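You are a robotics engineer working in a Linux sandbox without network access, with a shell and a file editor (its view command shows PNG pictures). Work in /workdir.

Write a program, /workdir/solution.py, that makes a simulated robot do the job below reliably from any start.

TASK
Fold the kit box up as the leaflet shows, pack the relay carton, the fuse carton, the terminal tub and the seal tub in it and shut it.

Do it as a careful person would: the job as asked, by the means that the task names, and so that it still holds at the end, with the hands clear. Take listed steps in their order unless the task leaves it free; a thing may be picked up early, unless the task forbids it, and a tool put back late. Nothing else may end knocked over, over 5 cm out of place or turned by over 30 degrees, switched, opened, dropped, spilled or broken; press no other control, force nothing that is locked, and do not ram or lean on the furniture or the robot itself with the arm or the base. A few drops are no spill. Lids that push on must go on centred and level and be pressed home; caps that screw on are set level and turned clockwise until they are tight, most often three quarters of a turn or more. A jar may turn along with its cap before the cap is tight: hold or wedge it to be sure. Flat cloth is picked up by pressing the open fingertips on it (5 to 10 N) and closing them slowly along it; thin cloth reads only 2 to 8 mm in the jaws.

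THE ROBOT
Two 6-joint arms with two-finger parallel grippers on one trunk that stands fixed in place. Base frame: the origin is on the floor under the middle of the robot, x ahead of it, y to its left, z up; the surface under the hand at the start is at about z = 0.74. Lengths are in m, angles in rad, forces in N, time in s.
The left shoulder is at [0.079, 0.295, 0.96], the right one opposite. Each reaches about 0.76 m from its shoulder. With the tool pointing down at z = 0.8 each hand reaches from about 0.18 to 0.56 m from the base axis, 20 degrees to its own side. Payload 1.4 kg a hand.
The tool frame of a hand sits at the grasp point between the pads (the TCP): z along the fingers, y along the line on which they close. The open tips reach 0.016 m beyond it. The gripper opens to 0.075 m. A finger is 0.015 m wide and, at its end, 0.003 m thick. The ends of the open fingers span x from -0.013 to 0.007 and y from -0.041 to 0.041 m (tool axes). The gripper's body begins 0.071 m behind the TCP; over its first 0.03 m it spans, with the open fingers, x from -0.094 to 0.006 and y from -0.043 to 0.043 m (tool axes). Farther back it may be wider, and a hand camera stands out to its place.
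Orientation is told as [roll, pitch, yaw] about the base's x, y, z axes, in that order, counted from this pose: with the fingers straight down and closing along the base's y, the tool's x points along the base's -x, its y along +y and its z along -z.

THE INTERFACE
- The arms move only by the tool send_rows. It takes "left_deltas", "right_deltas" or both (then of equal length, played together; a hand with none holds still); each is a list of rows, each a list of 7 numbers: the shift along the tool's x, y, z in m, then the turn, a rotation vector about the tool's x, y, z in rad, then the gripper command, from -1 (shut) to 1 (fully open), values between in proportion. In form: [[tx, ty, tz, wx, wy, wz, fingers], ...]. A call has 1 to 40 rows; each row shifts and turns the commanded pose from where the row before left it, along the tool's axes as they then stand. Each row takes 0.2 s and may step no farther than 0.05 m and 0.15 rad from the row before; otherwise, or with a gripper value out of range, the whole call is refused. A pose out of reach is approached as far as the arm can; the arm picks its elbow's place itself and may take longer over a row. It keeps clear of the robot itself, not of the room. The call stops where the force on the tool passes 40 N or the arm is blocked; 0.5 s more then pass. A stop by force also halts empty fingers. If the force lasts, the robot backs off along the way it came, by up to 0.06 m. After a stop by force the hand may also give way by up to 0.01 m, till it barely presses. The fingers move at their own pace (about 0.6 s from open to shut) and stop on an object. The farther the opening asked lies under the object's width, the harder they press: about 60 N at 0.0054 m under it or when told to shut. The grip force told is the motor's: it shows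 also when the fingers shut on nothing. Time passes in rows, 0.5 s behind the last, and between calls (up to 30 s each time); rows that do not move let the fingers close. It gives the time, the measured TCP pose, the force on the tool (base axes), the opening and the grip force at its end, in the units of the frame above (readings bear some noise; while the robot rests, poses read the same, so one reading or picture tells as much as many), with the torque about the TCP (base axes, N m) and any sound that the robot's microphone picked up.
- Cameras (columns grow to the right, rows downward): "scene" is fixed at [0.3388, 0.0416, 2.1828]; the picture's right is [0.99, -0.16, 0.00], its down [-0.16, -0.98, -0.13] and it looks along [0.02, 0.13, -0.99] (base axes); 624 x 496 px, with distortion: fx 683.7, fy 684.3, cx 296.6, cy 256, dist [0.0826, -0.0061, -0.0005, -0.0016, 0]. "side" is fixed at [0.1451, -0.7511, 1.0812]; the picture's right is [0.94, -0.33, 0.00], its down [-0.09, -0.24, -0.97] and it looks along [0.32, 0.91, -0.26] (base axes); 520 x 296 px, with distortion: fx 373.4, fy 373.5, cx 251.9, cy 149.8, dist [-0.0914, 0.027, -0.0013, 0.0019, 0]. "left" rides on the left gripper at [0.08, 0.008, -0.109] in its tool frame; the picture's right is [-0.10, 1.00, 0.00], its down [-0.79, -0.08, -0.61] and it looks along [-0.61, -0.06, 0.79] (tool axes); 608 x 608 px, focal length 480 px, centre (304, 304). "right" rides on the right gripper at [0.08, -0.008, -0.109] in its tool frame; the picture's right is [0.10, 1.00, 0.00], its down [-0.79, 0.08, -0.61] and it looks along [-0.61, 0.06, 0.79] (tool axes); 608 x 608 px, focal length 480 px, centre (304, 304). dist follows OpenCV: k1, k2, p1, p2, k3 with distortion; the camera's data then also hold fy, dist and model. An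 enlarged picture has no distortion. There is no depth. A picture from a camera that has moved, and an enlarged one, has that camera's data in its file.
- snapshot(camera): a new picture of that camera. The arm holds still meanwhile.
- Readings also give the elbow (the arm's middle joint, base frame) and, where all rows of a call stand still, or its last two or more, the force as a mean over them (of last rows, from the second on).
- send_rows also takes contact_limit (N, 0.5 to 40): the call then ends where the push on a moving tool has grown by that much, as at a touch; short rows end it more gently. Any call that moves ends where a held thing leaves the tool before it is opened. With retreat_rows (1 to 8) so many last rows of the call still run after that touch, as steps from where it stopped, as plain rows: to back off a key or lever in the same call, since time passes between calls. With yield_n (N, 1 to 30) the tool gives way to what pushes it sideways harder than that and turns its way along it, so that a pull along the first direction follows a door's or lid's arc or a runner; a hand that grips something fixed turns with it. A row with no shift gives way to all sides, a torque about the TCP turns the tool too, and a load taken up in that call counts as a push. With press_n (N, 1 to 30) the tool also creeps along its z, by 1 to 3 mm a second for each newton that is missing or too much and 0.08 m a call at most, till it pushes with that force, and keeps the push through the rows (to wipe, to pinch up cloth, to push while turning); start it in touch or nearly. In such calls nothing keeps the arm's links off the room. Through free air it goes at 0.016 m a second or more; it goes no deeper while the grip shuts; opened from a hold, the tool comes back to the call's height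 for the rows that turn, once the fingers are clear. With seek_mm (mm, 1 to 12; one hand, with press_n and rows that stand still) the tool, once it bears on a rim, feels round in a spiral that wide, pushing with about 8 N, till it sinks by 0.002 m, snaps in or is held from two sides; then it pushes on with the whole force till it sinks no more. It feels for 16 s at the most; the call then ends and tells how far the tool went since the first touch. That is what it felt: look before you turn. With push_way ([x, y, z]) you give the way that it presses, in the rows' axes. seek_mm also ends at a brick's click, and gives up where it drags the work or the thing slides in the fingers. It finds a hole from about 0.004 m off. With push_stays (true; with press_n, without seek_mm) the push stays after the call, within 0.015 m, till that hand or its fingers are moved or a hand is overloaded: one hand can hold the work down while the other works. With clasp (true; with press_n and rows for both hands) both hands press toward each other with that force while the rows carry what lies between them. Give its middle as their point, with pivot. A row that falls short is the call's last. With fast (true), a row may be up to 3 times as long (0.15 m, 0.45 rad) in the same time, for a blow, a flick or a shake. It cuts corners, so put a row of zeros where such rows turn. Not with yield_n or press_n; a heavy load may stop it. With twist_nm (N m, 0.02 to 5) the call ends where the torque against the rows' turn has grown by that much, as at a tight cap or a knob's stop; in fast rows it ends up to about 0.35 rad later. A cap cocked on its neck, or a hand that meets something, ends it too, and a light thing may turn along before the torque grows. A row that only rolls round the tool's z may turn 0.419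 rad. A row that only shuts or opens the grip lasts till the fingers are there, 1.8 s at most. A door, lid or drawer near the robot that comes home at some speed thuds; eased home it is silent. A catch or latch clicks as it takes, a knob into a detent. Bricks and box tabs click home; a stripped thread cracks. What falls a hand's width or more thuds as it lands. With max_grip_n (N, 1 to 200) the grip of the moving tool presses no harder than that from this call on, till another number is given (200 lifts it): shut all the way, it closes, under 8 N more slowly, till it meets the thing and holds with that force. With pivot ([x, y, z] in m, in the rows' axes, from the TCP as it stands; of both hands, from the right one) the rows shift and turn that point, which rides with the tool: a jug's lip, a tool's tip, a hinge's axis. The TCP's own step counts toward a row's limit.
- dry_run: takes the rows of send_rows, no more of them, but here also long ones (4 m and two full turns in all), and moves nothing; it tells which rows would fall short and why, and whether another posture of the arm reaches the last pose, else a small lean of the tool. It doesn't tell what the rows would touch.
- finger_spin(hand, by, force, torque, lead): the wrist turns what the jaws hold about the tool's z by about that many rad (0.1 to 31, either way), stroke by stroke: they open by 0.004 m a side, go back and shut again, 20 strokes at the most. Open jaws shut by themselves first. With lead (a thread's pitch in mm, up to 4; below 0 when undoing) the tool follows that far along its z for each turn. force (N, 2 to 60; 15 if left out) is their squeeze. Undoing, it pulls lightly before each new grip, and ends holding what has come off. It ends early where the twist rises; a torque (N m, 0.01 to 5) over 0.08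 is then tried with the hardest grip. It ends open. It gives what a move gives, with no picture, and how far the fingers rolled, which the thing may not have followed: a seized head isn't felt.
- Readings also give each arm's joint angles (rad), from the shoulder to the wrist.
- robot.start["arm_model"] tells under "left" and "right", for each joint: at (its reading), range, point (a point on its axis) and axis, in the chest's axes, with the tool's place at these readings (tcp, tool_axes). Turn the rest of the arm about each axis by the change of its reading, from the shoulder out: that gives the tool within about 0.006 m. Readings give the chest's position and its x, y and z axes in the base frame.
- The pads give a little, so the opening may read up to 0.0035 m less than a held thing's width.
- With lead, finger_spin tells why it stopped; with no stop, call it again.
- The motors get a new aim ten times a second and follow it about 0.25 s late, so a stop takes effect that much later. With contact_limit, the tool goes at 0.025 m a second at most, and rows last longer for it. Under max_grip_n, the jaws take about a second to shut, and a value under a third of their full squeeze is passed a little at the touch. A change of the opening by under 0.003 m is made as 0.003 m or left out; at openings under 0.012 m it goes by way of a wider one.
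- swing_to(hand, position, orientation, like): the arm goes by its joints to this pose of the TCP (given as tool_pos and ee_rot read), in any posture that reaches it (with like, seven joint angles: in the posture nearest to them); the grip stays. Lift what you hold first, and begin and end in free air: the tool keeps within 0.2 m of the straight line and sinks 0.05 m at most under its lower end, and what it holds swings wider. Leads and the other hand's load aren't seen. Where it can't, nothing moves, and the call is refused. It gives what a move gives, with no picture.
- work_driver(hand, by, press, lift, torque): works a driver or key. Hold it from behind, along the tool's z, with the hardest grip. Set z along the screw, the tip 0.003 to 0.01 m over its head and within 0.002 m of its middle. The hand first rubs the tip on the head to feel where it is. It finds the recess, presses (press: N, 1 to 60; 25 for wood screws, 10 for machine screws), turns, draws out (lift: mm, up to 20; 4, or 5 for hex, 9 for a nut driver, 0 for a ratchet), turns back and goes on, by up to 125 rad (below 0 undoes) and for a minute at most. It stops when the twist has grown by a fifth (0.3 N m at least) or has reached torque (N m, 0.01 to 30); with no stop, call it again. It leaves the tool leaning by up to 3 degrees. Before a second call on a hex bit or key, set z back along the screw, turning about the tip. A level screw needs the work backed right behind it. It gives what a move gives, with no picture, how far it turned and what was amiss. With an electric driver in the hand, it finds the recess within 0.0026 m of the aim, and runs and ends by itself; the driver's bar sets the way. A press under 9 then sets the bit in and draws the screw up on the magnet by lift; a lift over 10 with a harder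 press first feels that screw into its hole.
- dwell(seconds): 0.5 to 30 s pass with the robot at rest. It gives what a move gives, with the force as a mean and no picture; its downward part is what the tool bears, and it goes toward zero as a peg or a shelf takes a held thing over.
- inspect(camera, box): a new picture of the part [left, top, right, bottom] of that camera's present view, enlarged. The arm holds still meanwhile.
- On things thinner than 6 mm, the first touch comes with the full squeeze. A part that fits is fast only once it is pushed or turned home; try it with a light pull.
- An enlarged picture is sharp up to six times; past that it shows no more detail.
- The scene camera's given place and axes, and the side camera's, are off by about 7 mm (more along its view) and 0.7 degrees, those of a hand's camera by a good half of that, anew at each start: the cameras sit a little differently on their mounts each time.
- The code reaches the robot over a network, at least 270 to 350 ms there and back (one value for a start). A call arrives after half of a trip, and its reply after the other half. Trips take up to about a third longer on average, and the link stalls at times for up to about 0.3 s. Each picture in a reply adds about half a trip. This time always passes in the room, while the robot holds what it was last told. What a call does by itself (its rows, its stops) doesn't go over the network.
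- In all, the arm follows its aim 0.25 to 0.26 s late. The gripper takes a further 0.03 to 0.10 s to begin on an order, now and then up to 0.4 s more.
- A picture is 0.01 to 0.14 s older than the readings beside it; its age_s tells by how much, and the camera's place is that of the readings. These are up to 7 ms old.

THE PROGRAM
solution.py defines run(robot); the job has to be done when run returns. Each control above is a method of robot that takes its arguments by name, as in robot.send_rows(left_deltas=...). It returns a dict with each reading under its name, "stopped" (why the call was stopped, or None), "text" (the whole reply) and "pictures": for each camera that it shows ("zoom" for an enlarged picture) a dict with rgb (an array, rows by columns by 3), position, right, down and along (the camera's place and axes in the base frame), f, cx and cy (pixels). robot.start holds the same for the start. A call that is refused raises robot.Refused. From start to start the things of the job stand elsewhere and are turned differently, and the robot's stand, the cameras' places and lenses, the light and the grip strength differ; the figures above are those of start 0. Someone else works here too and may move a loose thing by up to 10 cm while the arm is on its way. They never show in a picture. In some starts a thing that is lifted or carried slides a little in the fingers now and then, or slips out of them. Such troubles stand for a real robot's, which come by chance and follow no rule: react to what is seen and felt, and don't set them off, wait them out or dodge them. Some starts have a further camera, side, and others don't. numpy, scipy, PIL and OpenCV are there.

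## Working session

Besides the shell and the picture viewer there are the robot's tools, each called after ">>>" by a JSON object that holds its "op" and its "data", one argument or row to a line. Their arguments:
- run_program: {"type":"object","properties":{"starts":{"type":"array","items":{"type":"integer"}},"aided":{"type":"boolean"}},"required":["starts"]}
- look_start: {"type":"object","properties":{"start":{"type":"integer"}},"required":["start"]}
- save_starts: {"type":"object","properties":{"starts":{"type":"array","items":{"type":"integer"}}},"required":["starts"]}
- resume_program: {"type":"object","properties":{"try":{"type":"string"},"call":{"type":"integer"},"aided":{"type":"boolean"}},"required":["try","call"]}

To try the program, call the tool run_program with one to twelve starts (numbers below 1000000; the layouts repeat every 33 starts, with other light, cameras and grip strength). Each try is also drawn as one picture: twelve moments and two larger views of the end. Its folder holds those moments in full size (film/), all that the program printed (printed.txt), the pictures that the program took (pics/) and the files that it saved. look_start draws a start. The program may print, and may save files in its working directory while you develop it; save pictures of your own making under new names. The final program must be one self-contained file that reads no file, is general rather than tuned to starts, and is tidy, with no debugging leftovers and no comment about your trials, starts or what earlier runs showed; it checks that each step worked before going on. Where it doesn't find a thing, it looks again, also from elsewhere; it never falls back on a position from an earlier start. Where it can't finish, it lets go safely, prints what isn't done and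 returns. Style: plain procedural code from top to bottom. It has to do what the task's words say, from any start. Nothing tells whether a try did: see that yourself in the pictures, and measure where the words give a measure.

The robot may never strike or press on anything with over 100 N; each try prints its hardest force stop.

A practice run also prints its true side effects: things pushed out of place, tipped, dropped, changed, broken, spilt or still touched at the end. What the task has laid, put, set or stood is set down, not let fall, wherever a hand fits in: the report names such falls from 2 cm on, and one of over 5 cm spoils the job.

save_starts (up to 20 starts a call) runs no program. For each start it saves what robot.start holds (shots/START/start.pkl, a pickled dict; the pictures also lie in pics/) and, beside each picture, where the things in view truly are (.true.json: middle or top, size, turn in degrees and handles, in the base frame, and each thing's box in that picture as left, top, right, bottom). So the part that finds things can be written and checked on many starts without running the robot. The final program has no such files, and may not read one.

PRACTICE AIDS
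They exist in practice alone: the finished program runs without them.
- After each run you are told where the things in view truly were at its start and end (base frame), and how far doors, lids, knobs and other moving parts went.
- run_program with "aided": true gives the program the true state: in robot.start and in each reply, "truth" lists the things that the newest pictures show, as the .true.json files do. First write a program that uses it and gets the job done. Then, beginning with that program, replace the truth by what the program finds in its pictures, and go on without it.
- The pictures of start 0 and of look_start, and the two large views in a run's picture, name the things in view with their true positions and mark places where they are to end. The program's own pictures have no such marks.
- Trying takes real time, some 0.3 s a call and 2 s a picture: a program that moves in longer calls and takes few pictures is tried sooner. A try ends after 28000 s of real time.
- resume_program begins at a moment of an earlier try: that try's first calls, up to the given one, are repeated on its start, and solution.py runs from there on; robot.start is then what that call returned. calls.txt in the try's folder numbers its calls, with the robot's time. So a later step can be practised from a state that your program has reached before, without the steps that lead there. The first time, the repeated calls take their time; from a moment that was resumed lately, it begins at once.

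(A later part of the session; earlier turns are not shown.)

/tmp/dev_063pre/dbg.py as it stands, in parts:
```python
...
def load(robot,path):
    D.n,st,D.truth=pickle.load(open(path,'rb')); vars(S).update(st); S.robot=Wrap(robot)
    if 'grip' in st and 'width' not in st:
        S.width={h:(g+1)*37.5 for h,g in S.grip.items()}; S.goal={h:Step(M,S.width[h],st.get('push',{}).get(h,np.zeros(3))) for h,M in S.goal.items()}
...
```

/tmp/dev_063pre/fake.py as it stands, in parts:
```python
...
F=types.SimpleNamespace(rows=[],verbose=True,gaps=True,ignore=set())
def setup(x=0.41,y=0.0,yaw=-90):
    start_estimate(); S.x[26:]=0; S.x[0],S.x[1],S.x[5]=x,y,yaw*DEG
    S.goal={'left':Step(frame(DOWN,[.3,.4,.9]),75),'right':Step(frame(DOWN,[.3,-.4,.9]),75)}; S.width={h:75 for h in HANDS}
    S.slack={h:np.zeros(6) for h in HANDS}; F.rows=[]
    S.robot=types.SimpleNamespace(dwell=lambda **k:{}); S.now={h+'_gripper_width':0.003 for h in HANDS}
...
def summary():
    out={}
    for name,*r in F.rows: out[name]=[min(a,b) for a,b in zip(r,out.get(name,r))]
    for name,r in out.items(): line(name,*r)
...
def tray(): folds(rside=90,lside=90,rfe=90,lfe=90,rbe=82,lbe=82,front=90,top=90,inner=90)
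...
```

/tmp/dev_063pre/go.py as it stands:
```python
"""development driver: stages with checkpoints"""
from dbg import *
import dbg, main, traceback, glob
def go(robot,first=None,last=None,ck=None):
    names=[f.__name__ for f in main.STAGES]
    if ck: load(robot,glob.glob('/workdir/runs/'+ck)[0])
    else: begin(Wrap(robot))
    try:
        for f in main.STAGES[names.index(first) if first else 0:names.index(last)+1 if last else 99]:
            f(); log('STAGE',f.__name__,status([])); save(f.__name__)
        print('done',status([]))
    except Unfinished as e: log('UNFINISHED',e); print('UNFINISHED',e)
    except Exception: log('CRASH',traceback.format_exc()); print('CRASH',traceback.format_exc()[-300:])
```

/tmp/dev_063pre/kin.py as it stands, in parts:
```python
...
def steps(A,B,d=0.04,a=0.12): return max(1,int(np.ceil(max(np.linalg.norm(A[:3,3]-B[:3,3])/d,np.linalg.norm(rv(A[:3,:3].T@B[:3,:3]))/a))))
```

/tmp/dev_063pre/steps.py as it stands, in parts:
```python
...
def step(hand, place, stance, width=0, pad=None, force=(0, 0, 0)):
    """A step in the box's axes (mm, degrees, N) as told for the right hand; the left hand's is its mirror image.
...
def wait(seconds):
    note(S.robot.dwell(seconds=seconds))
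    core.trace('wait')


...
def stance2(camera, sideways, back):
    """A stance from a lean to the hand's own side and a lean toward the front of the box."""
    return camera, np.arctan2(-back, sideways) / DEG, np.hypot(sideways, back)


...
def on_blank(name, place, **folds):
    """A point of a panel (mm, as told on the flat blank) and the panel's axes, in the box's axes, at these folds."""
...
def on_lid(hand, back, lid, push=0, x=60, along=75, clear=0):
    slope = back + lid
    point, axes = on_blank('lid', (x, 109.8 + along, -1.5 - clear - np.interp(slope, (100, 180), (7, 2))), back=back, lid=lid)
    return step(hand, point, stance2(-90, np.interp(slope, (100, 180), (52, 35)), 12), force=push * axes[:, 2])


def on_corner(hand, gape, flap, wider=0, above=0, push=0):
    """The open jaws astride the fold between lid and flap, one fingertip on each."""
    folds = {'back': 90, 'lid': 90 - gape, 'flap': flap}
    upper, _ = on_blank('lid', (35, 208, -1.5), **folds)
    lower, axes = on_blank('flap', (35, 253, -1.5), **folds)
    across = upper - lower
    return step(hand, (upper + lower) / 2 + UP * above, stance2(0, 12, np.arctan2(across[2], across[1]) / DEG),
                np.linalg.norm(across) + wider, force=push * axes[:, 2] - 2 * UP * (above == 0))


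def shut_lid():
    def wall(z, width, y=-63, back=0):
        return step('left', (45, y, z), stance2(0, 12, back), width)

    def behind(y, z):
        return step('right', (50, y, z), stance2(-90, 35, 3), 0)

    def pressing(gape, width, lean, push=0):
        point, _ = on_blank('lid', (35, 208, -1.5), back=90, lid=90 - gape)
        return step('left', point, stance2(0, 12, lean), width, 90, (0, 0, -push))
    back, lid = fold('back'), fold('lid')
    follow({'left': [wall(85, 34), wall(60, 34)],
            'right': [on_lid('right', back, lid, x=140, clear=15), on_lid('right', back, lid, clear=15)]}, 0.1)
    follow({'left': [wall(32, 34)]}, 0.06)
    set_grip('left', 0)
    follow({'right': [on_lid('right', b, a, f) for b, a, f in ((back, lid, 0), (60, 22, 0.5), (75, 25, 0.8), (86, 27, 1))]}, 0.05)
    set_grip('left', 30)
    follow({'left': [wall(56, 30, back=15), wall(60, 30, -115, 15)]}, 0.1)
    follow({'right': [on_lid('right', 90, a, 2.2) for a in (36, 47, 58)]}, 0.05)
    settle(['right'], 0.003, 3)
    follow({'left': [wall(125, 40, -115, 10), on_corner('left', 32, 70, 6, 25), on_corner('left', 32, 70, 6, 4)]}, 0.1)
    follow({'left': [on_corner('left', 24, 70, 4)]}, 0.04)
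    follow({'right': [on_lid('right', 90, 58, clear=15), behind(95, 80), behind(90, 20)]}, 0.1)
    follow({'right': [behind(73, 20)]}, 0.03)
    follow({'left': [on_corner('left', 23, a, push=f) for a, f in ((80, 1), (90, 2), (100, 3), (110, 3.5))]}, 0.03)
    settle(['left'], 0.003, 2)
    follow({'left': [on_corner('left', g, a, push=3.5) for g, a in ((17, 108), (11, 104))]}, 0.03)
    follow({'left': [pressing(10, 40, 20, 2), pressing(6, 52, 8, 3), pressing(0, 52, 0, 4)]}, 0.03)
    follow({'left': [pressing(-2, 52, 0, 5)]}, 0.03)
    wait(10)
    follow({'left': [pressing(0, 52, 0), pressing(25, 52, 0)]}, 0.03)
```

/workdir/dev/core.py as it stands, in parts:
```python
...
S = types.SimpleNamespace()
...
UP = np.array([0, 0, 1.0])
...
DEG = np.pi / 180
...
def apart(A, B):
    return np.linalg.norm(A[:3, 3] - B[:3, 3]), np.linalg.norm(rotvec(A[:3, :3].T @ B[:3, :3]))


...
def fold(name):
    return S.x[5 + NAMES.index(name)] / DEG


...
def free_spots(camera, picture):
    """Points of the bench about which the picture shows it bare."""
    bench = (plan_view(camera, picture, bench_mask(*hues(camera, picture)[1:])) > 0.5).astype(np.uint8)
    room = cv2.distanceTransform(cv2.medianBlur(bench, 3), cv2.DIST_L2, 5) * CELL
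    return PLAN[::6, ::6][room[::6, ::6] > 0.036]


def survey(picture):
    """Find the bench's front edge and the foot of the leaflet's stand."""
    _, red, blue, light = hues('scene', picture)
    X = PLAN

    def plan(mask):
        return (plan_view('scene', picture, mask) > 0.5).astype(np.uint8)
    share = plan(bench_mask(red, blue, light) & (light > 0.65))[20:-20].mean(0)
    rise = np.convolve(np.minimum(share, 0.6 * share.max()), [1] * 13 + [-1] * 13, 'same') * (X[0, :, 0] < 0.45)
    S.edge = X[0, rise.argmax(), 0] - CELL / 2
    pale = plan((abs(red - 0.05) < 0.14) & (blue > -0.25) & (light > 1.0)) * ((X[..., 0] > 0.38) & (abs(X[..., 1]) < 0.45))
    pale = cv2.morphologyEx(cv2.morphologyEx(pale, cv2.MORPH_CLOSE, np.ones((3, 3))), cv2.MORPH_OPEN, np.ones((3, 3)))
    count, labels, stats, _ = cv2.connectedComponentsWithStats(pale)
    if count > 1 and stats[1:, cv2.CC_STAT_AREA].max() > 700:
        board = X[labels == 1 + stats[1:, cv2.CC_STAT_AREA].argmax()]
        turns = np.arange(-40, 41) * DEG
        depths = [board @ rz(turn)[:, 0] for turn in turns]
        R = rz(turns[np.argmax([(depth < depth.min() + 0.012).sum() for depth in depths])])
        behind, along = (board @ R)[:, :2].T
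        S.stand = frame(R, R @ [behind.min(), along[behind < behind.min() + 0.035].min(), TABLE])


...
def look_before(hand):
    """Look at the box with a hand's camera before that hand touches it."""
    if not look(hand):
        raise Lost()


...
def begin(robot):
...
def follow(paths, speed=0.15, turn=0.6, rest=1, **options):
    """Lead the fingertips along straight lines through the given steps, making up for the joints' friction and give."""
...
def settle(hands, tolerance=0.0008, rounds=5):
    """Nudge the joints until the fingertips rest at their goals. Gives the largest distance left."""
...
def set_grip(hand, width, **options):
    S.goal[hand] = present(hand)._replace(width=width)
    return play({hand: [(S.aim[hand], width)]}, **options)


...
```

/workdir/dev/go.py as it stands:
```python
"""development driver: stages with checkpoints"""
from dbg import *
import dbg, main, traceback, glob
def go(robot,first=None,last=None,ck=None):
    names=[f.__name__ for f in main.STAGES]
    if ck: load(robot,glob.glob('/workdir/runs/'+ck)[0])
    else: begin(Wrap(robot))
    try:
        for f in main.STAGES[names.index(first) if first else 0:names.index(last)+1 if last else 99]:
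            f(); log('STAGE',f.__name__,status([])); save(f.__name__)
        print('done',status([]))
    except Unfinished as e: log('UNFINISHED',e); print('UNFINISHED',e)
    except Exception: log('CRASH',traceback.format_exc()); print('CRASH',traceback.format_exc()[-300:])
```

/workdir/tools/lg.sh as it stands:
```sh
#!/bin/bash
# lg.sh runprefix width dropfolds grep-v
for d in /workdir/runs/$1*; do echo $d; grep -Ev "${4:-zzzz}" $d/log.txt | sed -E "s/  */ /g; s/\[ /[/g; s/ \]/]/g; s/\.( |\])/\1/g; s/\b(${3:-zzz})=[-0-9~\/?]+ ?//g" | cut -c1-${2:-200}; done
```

```bash
cd /workdir; cat tools/reh.py; cat > /tmp/t1.py <<'E'
import sys; sys.path.insert(0,'/workdir/dev')
from core import *
import pickle,time
L=pickle.load(open('view/layouts.pkl','rb'))
for s in range(33):
    st=pickle.load(open(f'shots/{s}/start.pkl','rb')); begin(types.SimpleNamespace(start=st)); p=st['pictures']['scene']; survey(p)
    d=(S.edge-L[s]['edge'])*1000, np.array(apart(S.stand,L[s]['stand']))*[1000,57]
    if abs(d[0])>4 or d[1][0]>8: print(s,d)
print(len(free_spots('scene',p)))
E
python /tmp/t1.py; grep -n "shut_lid\|on_corner" runs/061*/log.txt | cut -c1-250 | tail -30
```

```text
import sys; sys.path.insert(0,'/workdir/dev')
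from fake import *
setup(*map(float,sys.argv[2:5])); F.verbose=len(sys.argv)>5
exec(sys.argv[1])
if not F.verbose: summary()
0 (np.float64(-493.5000000000003), array([5.89369576, 0.        ]))
3 (np.float64(-2.5000000000002243), array([8.69940607, 0.        ]))
880
5:[305] shut_lid 0 L[-47.3 -64.7  31.5] e[-2.3 -1.7 -0.5] F[0 1 2] w34 | lside=92 rfe=90 rbe=88 front=89 top=83 inner=96 back=43 lid=18 rwing=92 flap=70 (392 4 741 y-89 t0)
6:[308] shut_lid 0 R[ 62.6 138.7  89.8] e[ 2.6 -0.1 -5. ] F[ 1  7 -2] w0 | lside=92 rfe=90 rbe=88 front=90 top=84 inner=97 back=48 lid=19 rwing=92 flap=70 (392 4 741 y-89 t0)
7:[309] shut_lid 1 R[ 61.3 106.7 107.2] e[ 1.3 -0.3 -4.9] F[ 0  6 -2] w0 | lside=92 rfe=90 rbe=88 front=90 top=84 inner=97 back=61 lid=23 rwing=92 flap=70 (392 4 741 y-89 t0)
8:[310] shut_lid 2 R[ 61.8  71.1 113.5] e[ 1.8 -1.9 -5.1] F[ 0  4 -2] w0 | lside=92 rfe=90 rbe=88 front=90 top=84 inner=97 back=74 lid=26 rwing=92 flap=70 (392 4 741 y-89 t0)
9:[311] shut_lid 3 R[ 61.7  46.6 111.9] e[ 1.7 -0.7 -4.8] F[-1  8 -2] w0 | rside=89 lside=92 rfe=90 rbe=89 front=90 top=84 inner=97 lid=28 rwing=92 flap=70 (392 4 741 y-89 t0)
10:[314] shut_lid 0 L[-46.1 -63.6  55. ] e[-1.1 -0.6 -1. ] F[ 3  2 -1] w30 | rside=89 lside=92 rbe=89 front=89 top=83 inner=96 lid=28 rwing=92 lwing=91 flap=70 (392 4 741 y-89 t0)
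11:[315] shut_lid 1 L[ -45.6 -116.    59.8] e[-0.6 -1.  -0.2] F[ 3  2 -1] w30 | rside=89 rfe=90 rbe=89 front=89 top=83 inner=96 back=84 lid=28 rwing=92 flap=70 (392 4 741 y-89 t0)
12:[317] shut_lid 0 R[ 62.2  20.9 103. ] e[ 2.2 -7.1 -6.5] F[0 4 0] w0 | rside=89 rfe=90 rbe=90 front=89 top=83 inner=96 back=91 lid=37 rwing=92 flap=70 (390 3 741 y-91 t0)
13:[318] shut_lid 1 R[62.6 12.4 95.6] e[ 2.6 -3.5 -4.8] F[0 4 0] w0 | rside=89 rfe=90 rbe=90 front=89 top=83 inner=96 back=91 lid=46 rwing=92 flap=70 (390 3 741 y-91 t0)
14:[319] shut_lid 2 R[62.5  3.7 85.2] e[ 2.5 -2.1 -4. ] F[1 5 0] w0 | rside=89 rfe=90 rbe=90 front=89 top=83 inner=96 back=91 lid=56 rwing=92 flap=70 (390 3 741 y-91 t0)
16:[323] shut_lid 0 L[ -44.2 -115.4  127. ] e[ 0.8 -0.4  2. ] F[ 0  0 -1] w41 | rside=89 rfe=90 rbe=90 front=89 top=83 inner=96 back=91 lid=53 rwing=92 flap=70 (390 3 741 y-91 t0)
17:[324] shut_lid 1 L[-36.1 -38.1 120.9] e[-1.1 -2.8 -2.4] F[-3 -4  0] w44 | rside=89 rfe=90 rbe=90 top=83 inner=96 back=91 lid=53 rwing=92 lwing=91 flap=70 (390 3 741 y-91 t0)
18:[325] shut_lid 2 L[-35.1 -37.5 103. ] e[-0.1 -2.2  0.7] F[ 1 -1  2] w44 | rside=89 rfe=90 rbe=90 front=89 top=83 inner=96 lid=54 rwing=92 lwing=91 flap=73 (390 3 741 y-91 t0)
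19:[327] shut_lid 0 L[-36.6 -45.   80.5] e[-1.6 -3.2 -3.1] F[1 1 0] w44 | rside=89 lside=92 rbe=90 front=89 top=83 inner=96 lid=66 rwing=92 lwing=91 flap=73 (390 3 741 y-91 t0)
20:[329] shut_lid 0 R[ 60.7  14.6 102.3] e[0.7 0.9 0.3] F[-1  0 -1] w0 | rside=89 lside=92 rbe=90 front=89 top=83 inner=96 lid=66 rwing=92 lwing=91 flap=73 (390 3 741 y-91 t0)
21:[330] shut_lid 1 R[51.4 96.3 79.7] e[ 1.4  1.3 -0.3] F[ 1 -7  1] w0 | lside=92 rbe=90 front=89 top=83 inner=96 back=90 lid=66 rwing=92 lwing=91 flap=73 (390 3 741 y-91 t0)
22:[331] shut_lid 2 R[52.  91.3 20.4] e[2.  1.3 0.4] F[ 1 -1  2] w0 | rside=89 lside=92 rbe=90 front=89 top=83 inner=96 back=90 lid=66 lwing=91 flap=73 (390 3 741 y-91 t0)
23:[333] shut_lid 0 R[52.  74.2 16.9] e[ 2.   1.2 -3.1] F[ 0  4 -1] w0 | rside=89 rbe=90 front=89 top=83 inner=96 back=90 lid=66 rwing=92 lwing=91 flap=73 (390 3 741 y-91 t0)
24:[335] shut_lid 0 L[-37.2 -45.7  73.6] e[-2.2 -4.6 -7. ] F[-2 -1 -1] w37 | rside=89 rbe=90 front=89 top=83 inner=96 back=89 lid=72 rwing=92 lwing=91 flap=79 (390 3 741 y-91 t0)
25:[336] shut_lid 1 L[-37.8 -41.8  74.3] e[-2.8 -2.2 -5.4] F[1 0 0] w34 | rside=89 rbe=89 front=89 top=83 inner=96 back=85 lid=77 rwing=92 lwing=91 flap=83 (390 3 741 y-91 t0)
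26:[337] shut_lid 2 L[-39.5 -36.3  74.4] e[-4.5  1.7 -4.6] F[1 2 0] w31 | rside=89 rbe=89 front=89 top=83 inner=96 back=85 lid=77 rwing=92 lwing=91 flap=86 (395 3 741 y-93 t0)
27:[338] shut_lid 3 L[-40.7 -32.6  77.3] e[-5.7  3.7 -1.3] F[2 1 0] w28 | rside=89 rbe=89 front=89 top=83 inner=96 back=85 lid=76 rwing=92 lwing=91 flap=90 (398 4 741 y-94 t0)
29:[342] shut_lid 0 L[-37.6 -34.2  70.2] e[-2.6  5.3  2.6] F[ 0 -1  3] w28 | rside=89 rbe=89 front=89 top=83 inner=96 back=85 lid=78 rwing=91 lwing=90 flap=93 (399 4 741 y-95 t0)
30:[343] shut_lid 1 L[-37.4 -36.   58.2] e[-2.4  6.1  1.7] F[1 0 2] w29 | rside=89 rbe=89 front=89 top=83 inner=96 back=86 lid=83 rwing=91 lwing=90 flap=93 (399 4 741 y-95 t0)
31:[345] shut_lid 0 L[-35.5 -47.2  53.6] e[-1.2  1.6 -2.9] F[1 0 0] w40 | rside=89 rbe=89 front=89 top=83 inner=96 back=87 lid=85 rwing=91 lwing=90 flap=92 (399 4 741 y-95 t0)
32:[346] shut_lid 1 L[-36.  -55.9  49. ] e[-1.4  0.9 -4. ] F[-1 -3  1] w52 | rside=89 rbe=89 front=89 top=83 inner=96 back=88 lid=89 rwing=91 lwing=90 flap=90 (399 4 741 y-95 t0)
33:[347] shut_lid 2 L[-36.5 -57.8  40.8] e[-1.5 -0.1 -5.5] F[-2 -3  2] w52 | rside=90 rbe=91 front=89 top=83 inner=96 back=90 lid=94 rwing=91 lwing=90 flap=86 (399 4 741 y-95 t0)
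34:[349] shut_lid 0 L[-36.6 -57.7  40.5] e[-1.6  0.  -2.4] F[ 0 -1  6] w52 | rside=90 rbe=91 front=89 top=83 inner=96 back=89 lid=94 rwing=91 lwing=90 flap=86 (399 4 741 y-95 t0)
36:[352] shut_lid 0 L[-38.3 -59.   44. ] e[-3.3 -1.3 -2.3] F[ 1  0 -2] w52 | rside=90 lside=92 rbe=89 front=89 top=83 inner=96 back=88 lid=95 rwing=91 flap=85 (399 4 741 y-95 t0)
37:[353] shut_lid 1 L[-36.7 -48.2  83.9] e[-1.7 -0.3 -3.7] F[ 0  0 -1] w52 | rside=90 rbe=89 front=89 top=83 inner=96 back=88 lid=95 rwing=91 lwing=90 flap=85 (399 4 741 y-95 t0)
```

```bash
cd /workdir; python - <<'E'
p='dev/core.py'; s=open(p).read()
s=s.replace("'same') * (X[0, :, 0] < 0.45)","'same') * (abs(X[0, :, 0] - 0.23) < 0.22)")
open(p,'w').write(s)
p='dev/steps.py'; s=open(p).read()
a=s.index('def on_corner')
s=s[:a]+'''def on_corner(hand, gape, flap, wider=0, above=0, push=0):
    """The open jaws astride the fold between lid and flap, one fingertip on each."""
    folds = {'back': 90, 'lid': 90 - gape, 'flap': flap}
    upper, _ = on_blank('lid', (20, 208, -1.5), **folds)
    lower, axes = on_blank('flap', (20, 254, -1.5), **folds)
    across = upper - lower
    return step(hand, (upper + lower) / 2 + UP * above, stance2(0, 14, np.arctan2(across[2], across[1]) / DEG),
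                np.linalg.norm(across) + wider, force=push * axes[:, 2] - 1.2 * UP * (above == 0))


def shut_lid():
    def wall(z, width, y=-63, back=0):
        return step('left', (45, y, z), stance2(0, 12, back), width)

    def behind(x, y, z, push=0):
        return step('right', (x, y, z), stance2(-90, 38, -7), force=(0, -push, 0))

    def pressing(gape, width, lean, push=0):
        point, _ = on_blank('lid', (20, 208, -1.5), back=90, lid=90 - gape)
        return step('left', point, stance2(0, 14, lean), width, 90, (0, 0, -push))
    back, lid = fold('back'), fold('lid')
    follow({'left': [wall(85, 34), wall(60, 34)],
            'right': [on_lid('right', back, lid, x=140, clear=15), on_lid('right', back, lid, clear=15)]}, 0.1)
    look_before('left')
    follow({'left': [wall(32, 34)]}, 0.06)
    set_grip('left', 0)
    follow({'right': [on_lid('right', b, a, f) for b, a, f in ((back, lid, 0), (60, 22, 0.5), (75, 25, 0.8), (86, 27, 1))]}, 0.05)
    set_grip('left', 30)
    follow({'left': [wall(56, 30, back=15), wall(60, 30, -115, 15)]}, 0.1)
    follow({'right': [on_lid('right', 90, a, 2.2) for a in (36, 47, 59)]}, 0.05)
    settle(['right'], 0.003, 3)
    follow({'left': [wall(125, 40, -115, 10), on_corner('left', 32, 70, 6, 25), on_corner('left', 32, 70, 6, 4)]}, 0.1)
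    follow({'left': [on_corner('left', 26, 70, 4)]}, 0.04)
    follow({'right': [on_lid('right', 90, 58, clear=15), behind(60, 105, 80), behind(30, 100, 14), behind(-12, 90, 10)]}, 0.1)
    follow({'right': [behind(-12, 75, 10)]}, 0.03)
    tuck = (25, 80, 1.2), (25, 90, 2.7), (25, 100, 4.2), (24, 108, 5.2), (17, 108, 5.2), (11, 104, 4.5)
    follow({'left': [on_corner('left', gape, flap, push=f) for gape, flap, f in tuck],
            'right': [behind(-12, 75, 10, max(f - 2, 0)) for _, _, f in tuck]}, 0.02)
    follow({'left': [pressing(10, 35, 20, 2), pressing(6, 32, 10, 3), pressing(0, 31, 0, 4), pressing(0, 31, 0, 6)],
            'right': [behind(-12, 75, 10)]}, 0.03)
    wait(10)
    follow({'left': [pressing(0, 31, 0), pressing(25, 31, 0)], 'right': [behind(-12, 90, 10), behind(30, 100, 60)]}, 0.03)
'''
open(p,'w').write(s)
E
python /tmp/t1.py; python tools/reh.py 'ph_shut()' 0.385 0 -92 v;  python tools/reh.py 'ph_shut()' 0.33 -0.06 -90; python tools/reh.py 'ph_shut()' 0.42 0 -92
```

```text
3 (np.float64(-2.5000000000002243), array([8.69940607, 0.        ]))
880
lift_hand r    j 0.47 r4@0 gap 545 fore/fore@0 x 80 fore z 244 body 
stand_by r     j 0.55 r4@0 gap 484 finger/body@0 x 320 finger z 155 body 
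lift_hand l    j 0.47 l4@0 gap 484 finger/body@0 x 80 fore z 244 body 
stand_by l     j 0.54 l4@0 gap 300 body/body@0 x 324 finger z 155 body 
shut_lid l+r   j 0.65 r5@0 gap 109 finger/cam@1 x 274 finger z 101 body card -1 finger/lid@1
shut_lid l     j 1.00 l4@0 gap 108 nose/cam@0 x 271 finger z 113 body card 12 finger/front@0
shut_lid r     j 0.72 r5@1 gap 52 nose/body@3 x 380 cam z 108 body card -1 finger/rwing@1
shut_lid l     j 0.80 l3@1 gap 91 finger/finger@0 x 199 finger z 123 body card 11 finger/front@0
shut_lid r     j 0.86 r5@0 gap 82 body/cam@2 x 265 cam z 120 body 
shut_lid l     j 0.65 l4@1 gap 32 finger/body@2 x 209 finger z 150 body 
shut_lid l     j 0.90 l4@0 gap 28 finger/body@0 x 295 finger z 162 body 
shut_lid r     j 0.46 r3@1 gap 27 body/body@0 x 373 body z 39 body card -16 nose/lid@3
shut_lid r     j 0.63 r3@0 gap 33 CMD finger/cam@0 x 370 cam z 39 body card -18 nose/lid@0
shut_lid l+r   j 0.63 r3@0 gap 34 CMD finger/cam@0 x 236 body z 39 body card -18 nose/lid@0
shut_lid l+r   j 0.63 r3@0 gap 2 CMD finger/cam@2 x 257 finger z 39 body card -18 nose/lid@0
shut_lid l+r   j 0.48 r3@1 gap 11 finger/cam@0 x 288 finger z 39 body card -16 nose/lid@0
shut_lid       j 0.61 r4@1 gap 1 CMD finger/cam@2 x 145 finger z 39 body card -18 nose/lid@0
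shut_lid       j -0.27 r3@1 gap 1 CMD finger/cam@2 x 234 finger z 39 body card -18 nose/lid@0
```

```bash
cd /workdir; cat > /tmp/t2.py <<'E'
import sys; sys.path.insert(0,'/workdir/dev')
from fake import *
F.verbose=False
for place in ((0.385,0,-92),(0.42,0,-92),(0.33,-0.06,-90)):
 for sx,cam,side,bk in ((-12,-90,50,-7),(0,-90,45,-7),(0,-70,45,-7),(-12,-70,50,-7),(-12,-60,50,-10),(10,-90,45,-7)):
  for fx,fs in ((20,22),):
    setup(*place); tray(); folds(back=88,lid=70,rwing=92,lwing=92,flap=90)
    def corner(gape,flap,push):
        fo={'back': 90, 'lid': 90 - gape, 'flap': flap}
        upper, _ = on_blank('lid', (fx, 208, -1.5), **fo); lower, axes = on_blank('flap', (fx, 254, -1.5), **fo); across = upper - lower
        return step('left', (upper + lower) / 2, stance2(0, fs, np.arctan2(across[2], across[1]) / DEG), np.linalg.norm(across), force=push * axes[:, 2] - 1.2 * UP)
    def behind(x,y,z,push=0): return step('right', (x, y, z), stance2(cam, side, bk), force=(0, -push, 0))
    def pressing(gape, width, lean, push=0):
        point, _ = on_blank('lid', (fx, 208, -1.5), back=90, lid=90 - gape)
        return step('left', point, stance2(0, fs, lean), width, 90, (0, 0, -push))
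    S.goal={'left':corner(25,80,0),'right':behind(70,92,75)}; F.rows=[]
    follow({'right':[behind(70,92,75),behind(40,92,14),behind(sx,88,10)]})
    follow({'left':[corner(24,108,5.2),corner(11,104,4.5),pressing(10,35,20,2),pressing(0,31,0,6)],'right':[behind(sx,75,10,3),behind(sx,75,10,3),behind(sx,75,10)]})
    print(place,sx,cam,side,bk,end=' '); summary()
E
python /tmp/t2.py | cut -c1-200
```

```text
(0.385, 0, -92) -12 -90 50 -7 <module>       j 0.66 r5@0 gap 43 CMD finger/cam@3 x 235 body z 21 body card -1 finger/flap@1
(0.385, 0, -92) 0 -90 45 -7 <module>       j 0.64 r3@2 gap 44 CMD finger/cam@3 x 235 body z 28 body card -1 finger/flap@1
(0.385, 0, -92) 0 -70 45 -7 <module>       j 0.63 r3@2 gap 68 CMD finger/body@0 x 235 body z 38 body card -1 finger/flap@1
(0.385, 0, -92) -12 -70 50 -7 <module>       j 0.66 r5@0 gap 65 CMD finger/body@0 x 235 body z 30 body card -1 finger/flap@1
(0.385, 0, -92) -12 -60 50 -10 <module>       j 0.57 r3@2 gap 66 CMD finger/body@0 x 235 body z 30 body card -1 finger/flap@1
(0.385, 0, -92) 10 -90 45 -7 <module>       j 0.66 r4@0 gap 53 CMD finger/cam@3 x 235 body z 28 body card -1 finger/flap@1
(0.42, 0, -92) -12 -90 50 -7 <module>       j 0.29 r3@2 gap 41 CMD finger/cam@3 x 270 body z 21 body card -1 finger/flap@1
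(0.42, 0, -92) 0 -90 45 -7 <module>       j 0.24 r3@2 gap 43 CMD finger/cam@3 x 270 body z 28 body card -1 finger/flap@1
(0.42, 0, -92) 0 -70 45 -7 <module>       j 0.23 r3@2 gap 67 CMD finger/body@0 x 270 body z 38 body card -1 finger/flap@1
(0.42, 0, -92) -12 -70 50 -7 <module>       j 0.30 r3@2 gap 65 CMD finger/body@0 x 270 body z 30 body card -1 finger/flap@1
(0.42, 0, -92) -12 -60 50 -10 <module>       j 0.11 r3@2 gap 66 CMD finger/body@0 x 270 body z 30 body card -1 finger/flap@1
(0.42, 0, -92) 10 -90 45 -7 <module>       j 0.27 r3@2 gap 53 CMD finger/cam@3 x 270 body z 28 body card -1 finger/flap@1
(0.33, -0.06, -90) -12 -90 50 -7 <module>       j 0.65 r5@0 gap 45 CMD finger/cam@3 x 181 body z 21 body card -1 finger/flap@1
(0.33, -0.06, -90) 0 -90 45 -7 <module>       j 0.68 r4@0 gap 46 CMD finger/cam@3 x 181 body z 28 body card -1 finger/flap@1
(0.33, -0.06, -90) 0 -70 45 -7 <module>       j 0.68 r4@0 gap 59 nose/fore@3 x 181 body z 38 body card -1 finger/flap@1
(0.33, -0.06, -90) -12 -70 50 -7 <module>       j 0.65 r5@0 gap 57 nose/fore@3 x 181 body z 30 body card -1 finger/flap@1
(0.33, -0.06, -90) -12 -60 50 -10 <module>       j 0.60 r4@0 gap 55 nose/fore@3 x 181 body z 30 body card -1 finger/flap@1
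(0.33, -0.06, -90) 10 -90 45 -7 <module>       j 0.68 r4@0 gap 54 finger/cam@3 x 181 body z 28 body card -1 finger/flap@1
```

```bash
cd /workdir; python - <<'E'
p='dev/steps.py'; s=open(p).read()
s=s.replace("stance2(-90, 38, -7), force=(0, -push, 0))","stance2(-72, 46, -7), force=(0, -push, 0))")
s=s.replace("stance2(0, 14, np.arctan2","stance2(0, 18, np.arctan2").replace("stance2(0, 14, lean), width, 90","stance2(0, 18, lean), width, 90")
s=s.replace("behind(60, 105, 80), behind(30, 100, 14), behind(-12, 90, 10)","behind(70, 92, 75), behind(40, 92, 14), behind(-8, 88, 10)")
s=s.replace("behind(-12, 75","behind(-8, 75").replace("[behind(-12, 90, 10), behind(30, 100, 60)]","[behind(-8, 88, 10), behind(60, 92, 60)]")
open(p,'w').write(s)
E
python tools/reh.py 'ph_shut()' 0.385 0 -92 v | cut -c1-100
cat > solution.py <<'E'
import sys; sys.path.insert(0,'/workdir/dev')
from go import *
def run(robot): go(robot,first='fold_sides',ck='062_start6/ck_make_ready.pkl')
E
ls runs | tail -4
```

```text
lift_hand r    j 0.47 r4@0 gap 545 fore/fore@0 x 80 fore z 244 body 
stand_by r     j 0.55 r4@0 gap 484 finger/body@0 x 320 finger z 155 body 
lift_hand l    j 0.47 l4@0 gap 484 finger/body@0 x 80 fore z 244 body 
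stand_by l     j 0.54 l4@0 gap 300 body/body@0 x 324 finger z 155 body 
shut_lid l+r   j 0.65 r5@0 gap 109 finger/cam@1 x 274 finger z 101 body card -1 finger/lid@1
shut_lid l     j 1.00 l4@0 gap 108 nose/cam@0 x 271 finger z 113 body card 12 finger/front@0
shut_lid r     j 0.72 r5@1 gap 52 nose/body@3 x 380 cam z 108 body card -1 finger/rwing@1
shut_lid l     j 0.80 l3@1 gap 91 finger/finger@0 x 199 finger z 123 body card 11 finger/front@0
shut_lid r     j 0.86 r5@0 gap 82 body/cam@2 x 265 cam z 120 body 
shut_lid l     j 0.71 l4@1 gap 40 finger/body@2 x 209 finger z 150 body 
shut_lid l     j 0.97 l4@0 gap 36 finger/body@0 x 294 finger z 160 body 
shut_lid r     j 0.62 r3@3 gap 34 finger/body@0 x 350 cam z 36 body card -8 nose/lid@3
shut_lid r     j 0.73 r3@0 gap 62 CMD nose/fore@0 x 368 cam z 36 body card -12 nose/lid@0
shut_lid l+r   j 0.73 l3@5 gap 62 CMD finger/body@3 x 234 body z 36 body card -12 nose/lid@0
shut_lid l+r   j 0.73 r3@0 gap 53 nose/fore@2 x 256 finger z 36 body card -12 nose/lid@0
shut_lid l+r   j 0.62 r3@0 gap 57 nose/fore@0 x 289 finger z 36 body card -8 nose/lid@0
061_start24
062_start0
062_start1
062_start6
```

>>> {"op": "resume_program", "data": {
  "try": "062_start6",
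  "call": 163,
  "aided": true
}}

```text
start 6: the program ran to its end; ended at 784 s after 164 calls; force stops 0; side effects: none; picture: runs/063_start6/film.png
truly, at the start (base frame, m): kit box middle [0.479, -0.029, 0.741], turned 4.0 degrees; relay carton middle [0.337, 0.228, 0.755], turned 158.0 degrees; kit box inside top [0.479, -0.027, 0.743], turned 4.0 degrees; fuse carton middle [0.478, 0.318, 0.75], turned 13.0 degrees; terminal tub middle [0.305, -0.255, 0.753], turned -67.0 degrees; seal tub middle [0.629, -0.216, 0.751], turned -70.0 degrees; kit box left lid wing middle [0.37, 0.138, 0.741], turned to 0.0 degrees (shut 90.0, open 0.0); kit box left back ear middle [0.366, 0.051, 0.741], turned to 0.0 degrees (shut 90.0, open 0.0); kit box left front ear middle [0.377, -0.126, 0.741], turned to -0.0 degrees (shut 90.0, open 0.0); kit box lid middle [0.468, 0.142, 0.741], turned to -0.0 degrees (shut 90.0, open 0.0); kit box left side middle [0.371, -0.036, 0.741], turned to 0.0 degrees (shut 90.0, open 0.0); kit box back wall middle [0.473, 0.059, 0.741], turned to -0.0 degrees (shut 90.0, open 0.0); kit box lid flap middle [0.463, 0.22, 0.741], turned to 0.0 degrees (shut 90.0, open 0.0); kit box front wall middle [0.485, -0.117, 0.741], turned to -0.0 degrees (shut 90.0, open 0.0); kit box wall top middle [0.486, -0.142, 0.741], turned to -0.0 degrees (shut 90.0, open 0.0); kit box inner wall middle [0.488, -0.166, 0.741], turned to 0.0 degrees (shut 90.0, open 0.0)
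truly, at the end (base frame, m): kit box middle [0.451, -0.003, 0.742], turned -89.0 degrees; relay carton middle [0.409, 0.395, 0.755], turned -166.0 degrees; kit box inside top [0.452, -0.003, 0.743], turned -89.0 degrees; fuse carton middle [0.384, 0.478, 0.75], turned 28.0 degrees; terminal tub middle [0.402, -0.379, 0.753], turned 7.0 degrees; seal tub middle [0.489, -0.403, 0.751], turned 22.0 degrees; kit box right front ear middle [0.387, -0.065, 0.765], turned to 86.6 degrees (shut 90.0, open 0.0); kit box left front ear middle [0.373, 0.063, 0.767], turned to 59.5 degrees (shut 90.0, open 0.0); kit box inner wall middle [0.344, -0.004, 0.78], turned to 47.5 degrees (shut 90.0, open 0.0); kit box right side middle [0.452, -0.091, 0.763], turned to 85.2 degrees (shut 90.0, open 0.0); kit box wall top middle [0.341, -0.004, 0.757], turned to 38.3 degrees (shut 90.0, open 0.0); kit box left side middle [0.449, 0.088, 0.763], turned to 80.3 degrees (shut 90.0, open 0.0); kit box front wall middle [0.363, -0.004, 0.748], turned to 17.1 degrees (shut 90.0, open 0.0); kit box right back ear middle [0.515, -0.065, 0.765], turned to 89.8 degrees (shut 90.0, open 0.0); kit box left back ear middle [0.513, 0.065, 0.767], turned to 88.5 degrees (shut 90.0, open 0.0)
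truly, parts that move: kit box left lid wing turns from 90 (shut) to 0 (open) degrees: 0 at the start, 0 to 0 on the way, 0 at the end; kit box left back ear turns from 90 (shut) to 0 (open) degrees: 0 at the start, -18.6 to 148.5 on the way, 88.5 at the end; kit box left front ear turns from 90 (shut) to 0 (open) degrees: -0 at the start, -18.6 to 142.5 on the way, 59.5 at the end; kit box lid turns from 90 (shut) to 0 (open) degrees: -0 at the start, -0 to 2.7 on the way, -0 at the end; kit box left side turns from 90 (shut) to 0 (open) degrees: 0 at the start, -0.1 to 142.6 on the way, 80.3 at the end; kit box back wall turns from 90 (shut) to 0 (open) degrees: -0 at the start, -0.3 to -0 on the way, 0 at the end; kit box lid flap turns from 90 (shut) to 0 (open) degrees: 0 at the start, 0 to 0 on the way, -0 at the end; kit box front wall turns from 90 (shut) to 0 (open) degrees: -0 at the start, -0.1 to 90.6 on the way, 17.1 at the end
UNFINISHED the box could not be made out
```

```bash
cd /workdir; tools/lg.sh 063 260 'zzz' 'lift_hand|stand_by' | sed -n 1,200p | awk '/look|BEGIN|STAGE|LOST|STOP|UNF|front|TEXT/' | tail -60
```

```text
[252] look right True fit 0.88 n330 r5 c0 [0.2 0.7 0.1] box [443.6 -9.5] -88.9 (449 -3 742 y-89 t0) rside=85/83 lside=84/84 rfe=83/89 lfe=86/85 rbe=89/90 lbe=87/89
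[254] prise_front L[-16.2 -155 9.8] e[-3.9 -2.8 -1.8] F[-2 -1 2] w25 | rside=83 lside=84 rfe=89 lfe=85 rbe=90 lbe=89 (449 -3 741 y-89 t0)
[255] look left True fit 0.83 n324 r5 c0 [1.8 0.7 -0.1] box [443.5 -9.5] -88.9 (449 -3 741 y-89 t0) rside=85/83 lside=84/84 rfe=87/89 lfe=86/85 rbe=89/90 lbe=87/89
[256] prise_front L[-19.5 -141.3 3.9] e[-7.3 2.9 0.4] F[-4 -12 7] w24 | rside=83 lside=84 rfe=89 lfe=85 rbe=90 lbe=89 (449 -3 741 y-89 t0)
[257] prise_front L[-20.4 -138 22.4] e[-8.2 4.2 0.8] F[-2 -10 -2] w24 | rside=83 lside=84 rfe=89 lfe=85 rbe=90 lbe=89 front=6 top=6 inner=5 (449 -3 741 y-89 t0)
[258] prise_front L[-14.4 -156.5 8.1] e[-2.2 -0.3 -0.4] F[4 3 -3] w23 | rside=83 lside=84 rfe=89 lfe=85 rbe=90 lbe=89 front=1 top=1 inner=1 (450 -3 741 y-89 t0)
[259] prise_front L[-19.5 -142.7 7.2] e[-6.8 2.4 0.7] F[-3 -8 6] w24 | rside=83 lside=84 rfe=89 lfe=85 rbe=90 lbe=88 top=1 inner=1 (450 -3 741 y-89 t0)
[260] prise_front L[-13.3 -97.9 76.6] e[-0.6 9.2 10.1] F[-1 -3 -2] w23 | rside=83 lside=84 rfe=89 lfe=85 rbe=90 lbe=88 front=51 top=9 inner=8 (450 -3 741 y-89 t0)
[261] prise_front L[-14.7 -158.4 26.9] e[-2 0.7 0.4] F[1 2 2] w23 | rside=83 lside=84 rfe=89 lfe=85 rbe=90 lbe=88 front=18 (450 -3 741 y-89 t0)
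[262] roll_front L[-27.2 -57.9 22.5] e[-1.2 2.3 3.5] F[-2 2 3] w19 | rside=89 lside=89 rfe=90 lfe=90 rbe=90 lbe=88 front=88 top=93 inner=66 (450 -3 741 y-89 t0)
[264] lock_front L[-28.3 -60.5 22.7] e[-1.3 -0.5 5.7] F[-1 0 4] w10 | rside=88 lside=88 rfe=90 lfe=90 rbe=90 lbe=88 front=90 top=70 inner=105 (450 -3 741 y-89 t0)
[265] lock_front L[-28.1 -61.6 22.2] e[-1.1 -1.6 5.2] F[-2 -5 4] w8 | rside=88 lside=88 rfe=90 lfe=90 rbe=90 lbe=88 front=90 top=69 inner=111 (450 -3 741 y-89 t0)
[267] lock_front L[-20.4 -59.7 59.5] e[-0.4 1.3 1.5] F[-1 0 1] w0 | rside=86 lside=85 rfe=88 lfe=85 rbe=90 lbe=88 front=51 top=50 inner=59 (450 -3 741 y-89 t0)
[268] look left False fit 0.81 n565 r38 c3665 [0 0 0] box [443.5 -9.5] -88.9 (450 -3 741 y-89 t0) rside=85/86 lside=84/85 rfe=87/88 lfe=86/85 rbe=89/90 lbe=87/88 front=90/51 top=76/50 inner=103/59
[268] LOST | rside=86 lside=85 rfe=88 lfe=85 rbe=90 lbe=88 front=51 top=50 inner=59 (450 -3 741 y-89 t0) t622 real 749
[273] look scene True fit 0.89 n543 r40 c0 box [444.8 -9.8] -89.2 (450 -3 742 y-89 t0) rside=85/86 lside=85/85 rfe=87/88 lfe=86/85 rbe=89/90 lbe=87/88 front=50/51 top=76/50 inner=103/59
[273] BEGIN rolling the front wall | rside=86 lside=85 rfe=88 lfe=85 rbe=90 lbe=88 front=51 top=50 inner=59 (450 -3 742 y-89 t0) t632 real 763
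[274] hold_floor R[34.8 12.6 17.6] e[1.8 -1.4 -0.4] F[1 -2 2] w0 | rside=86 lside=85 rfe=88 lfe=85 rbe=90 lbe=88 front=51 top=50 inner=59 (450 -3 742 y-89 t0)
[275] look right True fit 0.85 n295 r5 c28 [0 0.5 0.5] box [444.8 -9.7] -89.2 (450 -3 742 y-89 t0) rside=85/86 lside=85/85 rfe=87/88 lfe=86/85 rbe=89/90 lbe=87/88 front=50/51 top=76/50 inner=103/59
[276] hold_floor R[35.1 12.5 2] e[2.1 -1.5 -1] F[0 -2 22] w0 | rside=86 lside=85 rfe=88 lfe=85 rbe=90 lbe=88 front=51 top=50 inner=59 (450 -3 741 y-89 t0)
[277] prise_front L[-16.8 -155.5 10.8] e[-4.5 -3.3 -0.8] F[-1 -1 2] w22 | rside=86 lside=85 rfe=88 lfe=85 rbe=90 lbe=88 front=51 top=50 inner=59 (450 -3 741 y-89 t0)
[278] look left True fit 0.48 n60 r34 c45 [-5.3 2.4 -2] box [441.9 -11.7] -89.0 (450 -3 741 y-89 t0) rside=85/86 lside=85/85 rfe=87/88 lfe=86/85 rbe=89/90 lbe=87/88 front=50/51 top=76/50 inner=103/59
[279] prise_front L[-11.9 -100.6 14.5] e[0.4 43.5 11] F[-1 -2 2] w22 | rside=86 lside=85 rfe=88 lfe=85 rbe=90 lbe=88 front=54 top=50 inner=59 (450 -3 741 y-89 t0)
[280] prise_front L[4.9 -81 52.6] e[17.1 61.2 31] F[1 2 -1] w22 | rside=86 lside=84 rfe=88 lfe=85 rbe=90 lbe=88 front=51 top=50 inner=59 (450 -3 741 y-89 t0)
[281] prise_front L[-13.5 -155.2 8.6] e[-1.3 1 0] F[1 2 -2] w22 | rside=86 lside=84 rfe=88 lfe=85 rbe=90 lbe=88 front=39 top=50 inner=59 (450 -3 741 y-89 t0)
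[282] prise_front L[-18.5 -125.6 11.8] e[-5.8 19.5 5.3] F[-2 -2 2] w22 | rside=86 lside=84 rfe=88 lfe=85 rbe=90 lbe=88 front=39 top=50 inner=59 (450 -3 741 y-89 t0)
[283] prise_front L[-2.7 -82 86.4] e[10 25.1 19.9] F[1 0 -2] w22 | rside=86 lside=84 rfe=88 lfe=85 rbe=90 lbe=88 front=39 top=50 inner=59 (450 -3 741 y-89 t0)
[284] prise_front L[-14.9 -159.8 26.4] e[-2.2 -0.7 -0.1] F[1 0 1] w22 | rside=86 lside=84 rfe=88 lfe=85 rbe=90 lbe=88 front=39 top=50 inner=59 (450 -3 741 y-89 t0)
[285] roll_front L[-49.4 -99.9 8.1] e[-23.4 -39.7 -10.9] F[-2 1 7] w20 | rside=86 lside=80 rfe=86 lfe=39 rbe=90 lbe=88 top=52 inner=48 (450 -3 741 y-89 t0)
[287] lock_front L[-51 -103.2 10.2] e[-24 -43.2 -6.8] F[-3 -1 5] w8 | rside=86 lside=74 rfe=86 lfe=36 rbe=90 lbe=88 top=65 inner=28 (450 -3 741 y-89 t0)
[288] lock_front L[-50.4 -106.5 9.9] e[-23.4 -46.5 -7.1] F[-6 -13 6] w7 | rside=86 lside=74 rfe=86 lfe=35 rbe=90 lbe=88 front=3 top=43 inner=50 (450 -3 741 y-89 t0)
[290] lock_front L[-21.9 -59.7 59.1] e[-1.9 1.3 1.1] F[0 0 1] w0 | rside=86 lside=74 rfe=86 lfe=61 rbe=90 lbe=88 front=25 top=49 inner=51 (450 -3 741 y-89 t0)
[291] look left False fit 0.69 n581 r40 c10630 [0 0 0] box [441.9 -11.7] -89.0 (450 -3 741 y-89 t0) rside=85/86 lside=85/74 rfe=87/86 lfe=86/61 rbe=89/90 lbe=87/88 front=90/25 top=76/49 inner=103/51
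[291] LOST | rside=86 lside=74 rfe=86 lfe=61 rbe=90 lbe=88 front=25 top=49 inner=51 (450 -3 741 y-89 t0) t687 real 845
[296] look scene True fit 0.90 n551 r40 c0 box [445.1 -9.6] -89.1 (450 -3 742 y-89 t0) rside=85/86 lside=74/74 rfe=87/86 lfe=86/61 rbe=89/90 lbe=87/88 front=23/25 top=65/? inner=103/51
[296] BEGIN rolling the front wall | rside=86 lside=74 rfe=86 lfe=61 rbe=90 lbe=88 front=25 inner=51 (450 -3 742 y-89 t0) t700 real 862
[297] hold_floor R[34.1 14.7 18.5] e[1.1 0.7 0.5] F[-2 2 1] w0 | rside=86 lside=74 rfe=86 lfe=61 rbe=90 lbe=88 front=25 top=49 inner=51 (450 -3 742 y-89 t0)
[298] look right True fit 0.88 n293 r5 c0 [0.1 0 -0.2] box [445 -9.7] -89.1 (450 -3 742 y-89 t0) rside=86/86 lside=74/74 rfe=87/86 lfe=85/61 rbe=89/90 lbe=87/88 front=23/25 top=65/49 inner=103/51
[299] hold_floor R[36 12.6 1.3] e[3 -1.4 -1.7] F[0 2 22] w0 | rside=86 lside=74 rfe=86 lfe=61 rbe=90 lbe=88 front=25 top=49 inner=51 (450 -3 741 y-89 t0)
[300] prise_front L[-17.7 -154.5 10.3] e[-5.4 -2.3 -1.2] F[2 0 0] w25 | rside=86 lside=74 rfe=86 lfe=61 rbe=90 lbe=88 front=25 top=49 inner=51 (450 -3 741 y-89 t0)
[301] look left True fit 0.91 n170 r7 c123 [1.1 0.1 0.8] box [445.1 -9.6] -89.1 (450 -3 741 y-89 t0) rside=86/86 lside=74/74 rfe=87/86 lfe=85/61 rbe=89/90 lbe=87/88 front=26/25 top=62/49 inner=103/51
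[302] prise_front L[-17.8 -118.6 7.7] e[-5.6 25.6 4.1] F[-4 -7 4] w24 | rside=86 lside=74 rfe=86 lfe=65 rbe=90 lbe=88 front=26 top=56 inner=50 (451 -3 741 y-89 t0)
[303] prise_front L[-10.5 -94.9 38.2] e[1.8 47.2 16.7] F[0 -3 -3] w25 | rside=85 lside=74 rfe=86 lfe=90 rbe=90 lbe=88 front=69 top=44 inner=50 (451 -3 741 y-89 t0)
[304] prise_front L[-13.7 -154 8.9] e[-1.4 2.2 0.4] F[3 2 -2] w25 | rside=85 lside=74 rfe=87 lfe=77 rbe=90 lbe=88 front=28 top=44 inner=50 (451 -3 741 y-89 t0)
[305] prise_front L[-18.4 -123 14.5] e[-5.7 22.1 8] F[-2 -1 3] w25 | rside=85 lside=74 rfe=87 lfe=77 rbe=90 lbe=88 front=28 top=44 inner=50 (451 -3 741 y-89 t0)
[306] prise_front L[-2.6 -83.1 87.1] e[10.1 24 20.6] F[0 -1 -1] w25 | rside=85 lside=74 rfe=87 lfe=77 rbe=90 lbe=88 front=28 top=44 inner=50 (451 -3 741 y-89 t0)
[307] prise_front L[-15.4 -159.6 26.9] e[-2.7 -0.5 0.4] F[-1 0 2] w25 | rside=85 lside=74 rfe=87 lfe=77 rbe=90 lbe=88 front=28 top=44 inner=50 (451 -3 741 y-89 t0)
[308] roll_front L[-31.6 -73.8 12.5] e[-5.6 -13.6 -6.5] F[0 1 2] w18 | rside=85 lside=80 rfe=87 lfe=51 rbe=90 lbe=88 front=15 top=38 inner=48 (451 -3 741 y-89 t0)
[310] lock_front L[-29.3 -61.6 16] e[-2.3 -1.6 -1] F[0 4 -1] w0 | rside=85 lside=80 rfe=87 lfe=60 rbe=90 lbe=88 front=17 top=38 inner=48 (451 -3 741 y-89 t0)
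[311] lock_front L[-27.3 -60.3 18.7] e[-0.3 -0.3 1.7] F[-1 -3 2] w0 | rside=85 lside=80 rfe=87 lfe=60 rbe=90 lbe=88 front=17 top=38 inner=48 (451 -3 741 y-89 t0)
[313] lock_front L[-22.4 -60 58.5] e[-2.4 1 0.5] F[0 0 1] w0 | rside=85 lside=80 rfe=87 lfe=60 rbe=90 lbe=88 front=17 top=38 inner=48 (451 -3 741 y-89 t0)
[314] look left False fit 0.49 n636 r37 c11915 [0 0 0] box [445.1 -9.6] -89.1 (451 -3 741 y-89 t0) rside=86/85 lside=74/80 rfe=87/87 lfe=85/60 rbe=89/90 lbe=87/88 front=90/17 top=76/38 inner=103/48
[314] LOST | rside=85 lside=80 rfe=87 lfe=60 rbe=90 lbe=88 front=17 top=38 inner=48 (451 -3 741 y-89 t0) t752 real 937
[319] look scene False fit 0.77 n561 r40 c5355 box [445.1 -9.6] -89.1 (451 -3 742 y-89 t0) rside=86/85 lside=74/80 rfe=87/87 lfe=85/60 rbe=89/90 lbe=87/88 front=90/17 top=76/? inner=103/48
[320] travel L[-326.9 -239.4 180.5] e[-3.3 0.5 0.5] F[0 2 0] w75 | rside=85 rfe=87 rbe=90 lbe=88 front=17 top=38 inner=48 (451 -3 742 y-89 t0)
[321] travel R[297.5 -249.5 179.2] e[1.1 0.4 -0.8] F[-1 3 2] w75 | rside=85 lside=80 rfe=87 lfe=60 rbe=90 lbe=88 front=17 top=38 inner=48 (451 -3 742 y-89 t0)
[323] look scene False fit 0.76 n560 r40 c5403 box [444 -12] -89.1 (451 -3 742 y-89 t0) rside=86/85 lside=74/80 rfe=87/87 lfe=85/60 rbe=89/90 lbe=87/88 front=90/17 top=76/38 inner=103/48
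[325] look scene False fit 0.75 n560 r40 c5388 box [444 -12] -89.1 (451 -3 742 y-89 t0) rside=86/85 lside=74/80 rfe=87/87 lfe=85/60 rbe=89/90 lbe=87/88 front=90/17 top=76/38 inner=103/48
[327] look scene False fit 0.75 n560 r40 c5343 box [444 -12] -89.1 (451 -3 742 y-89 t0) rside=86/85 lside=74/80 rfe=87/87 lfe=85/60 rbe=89/90 lbe=87/88 front=90/17 top=76/38 inner=103/48
[327] UNFINISHED the box could not be made out
```

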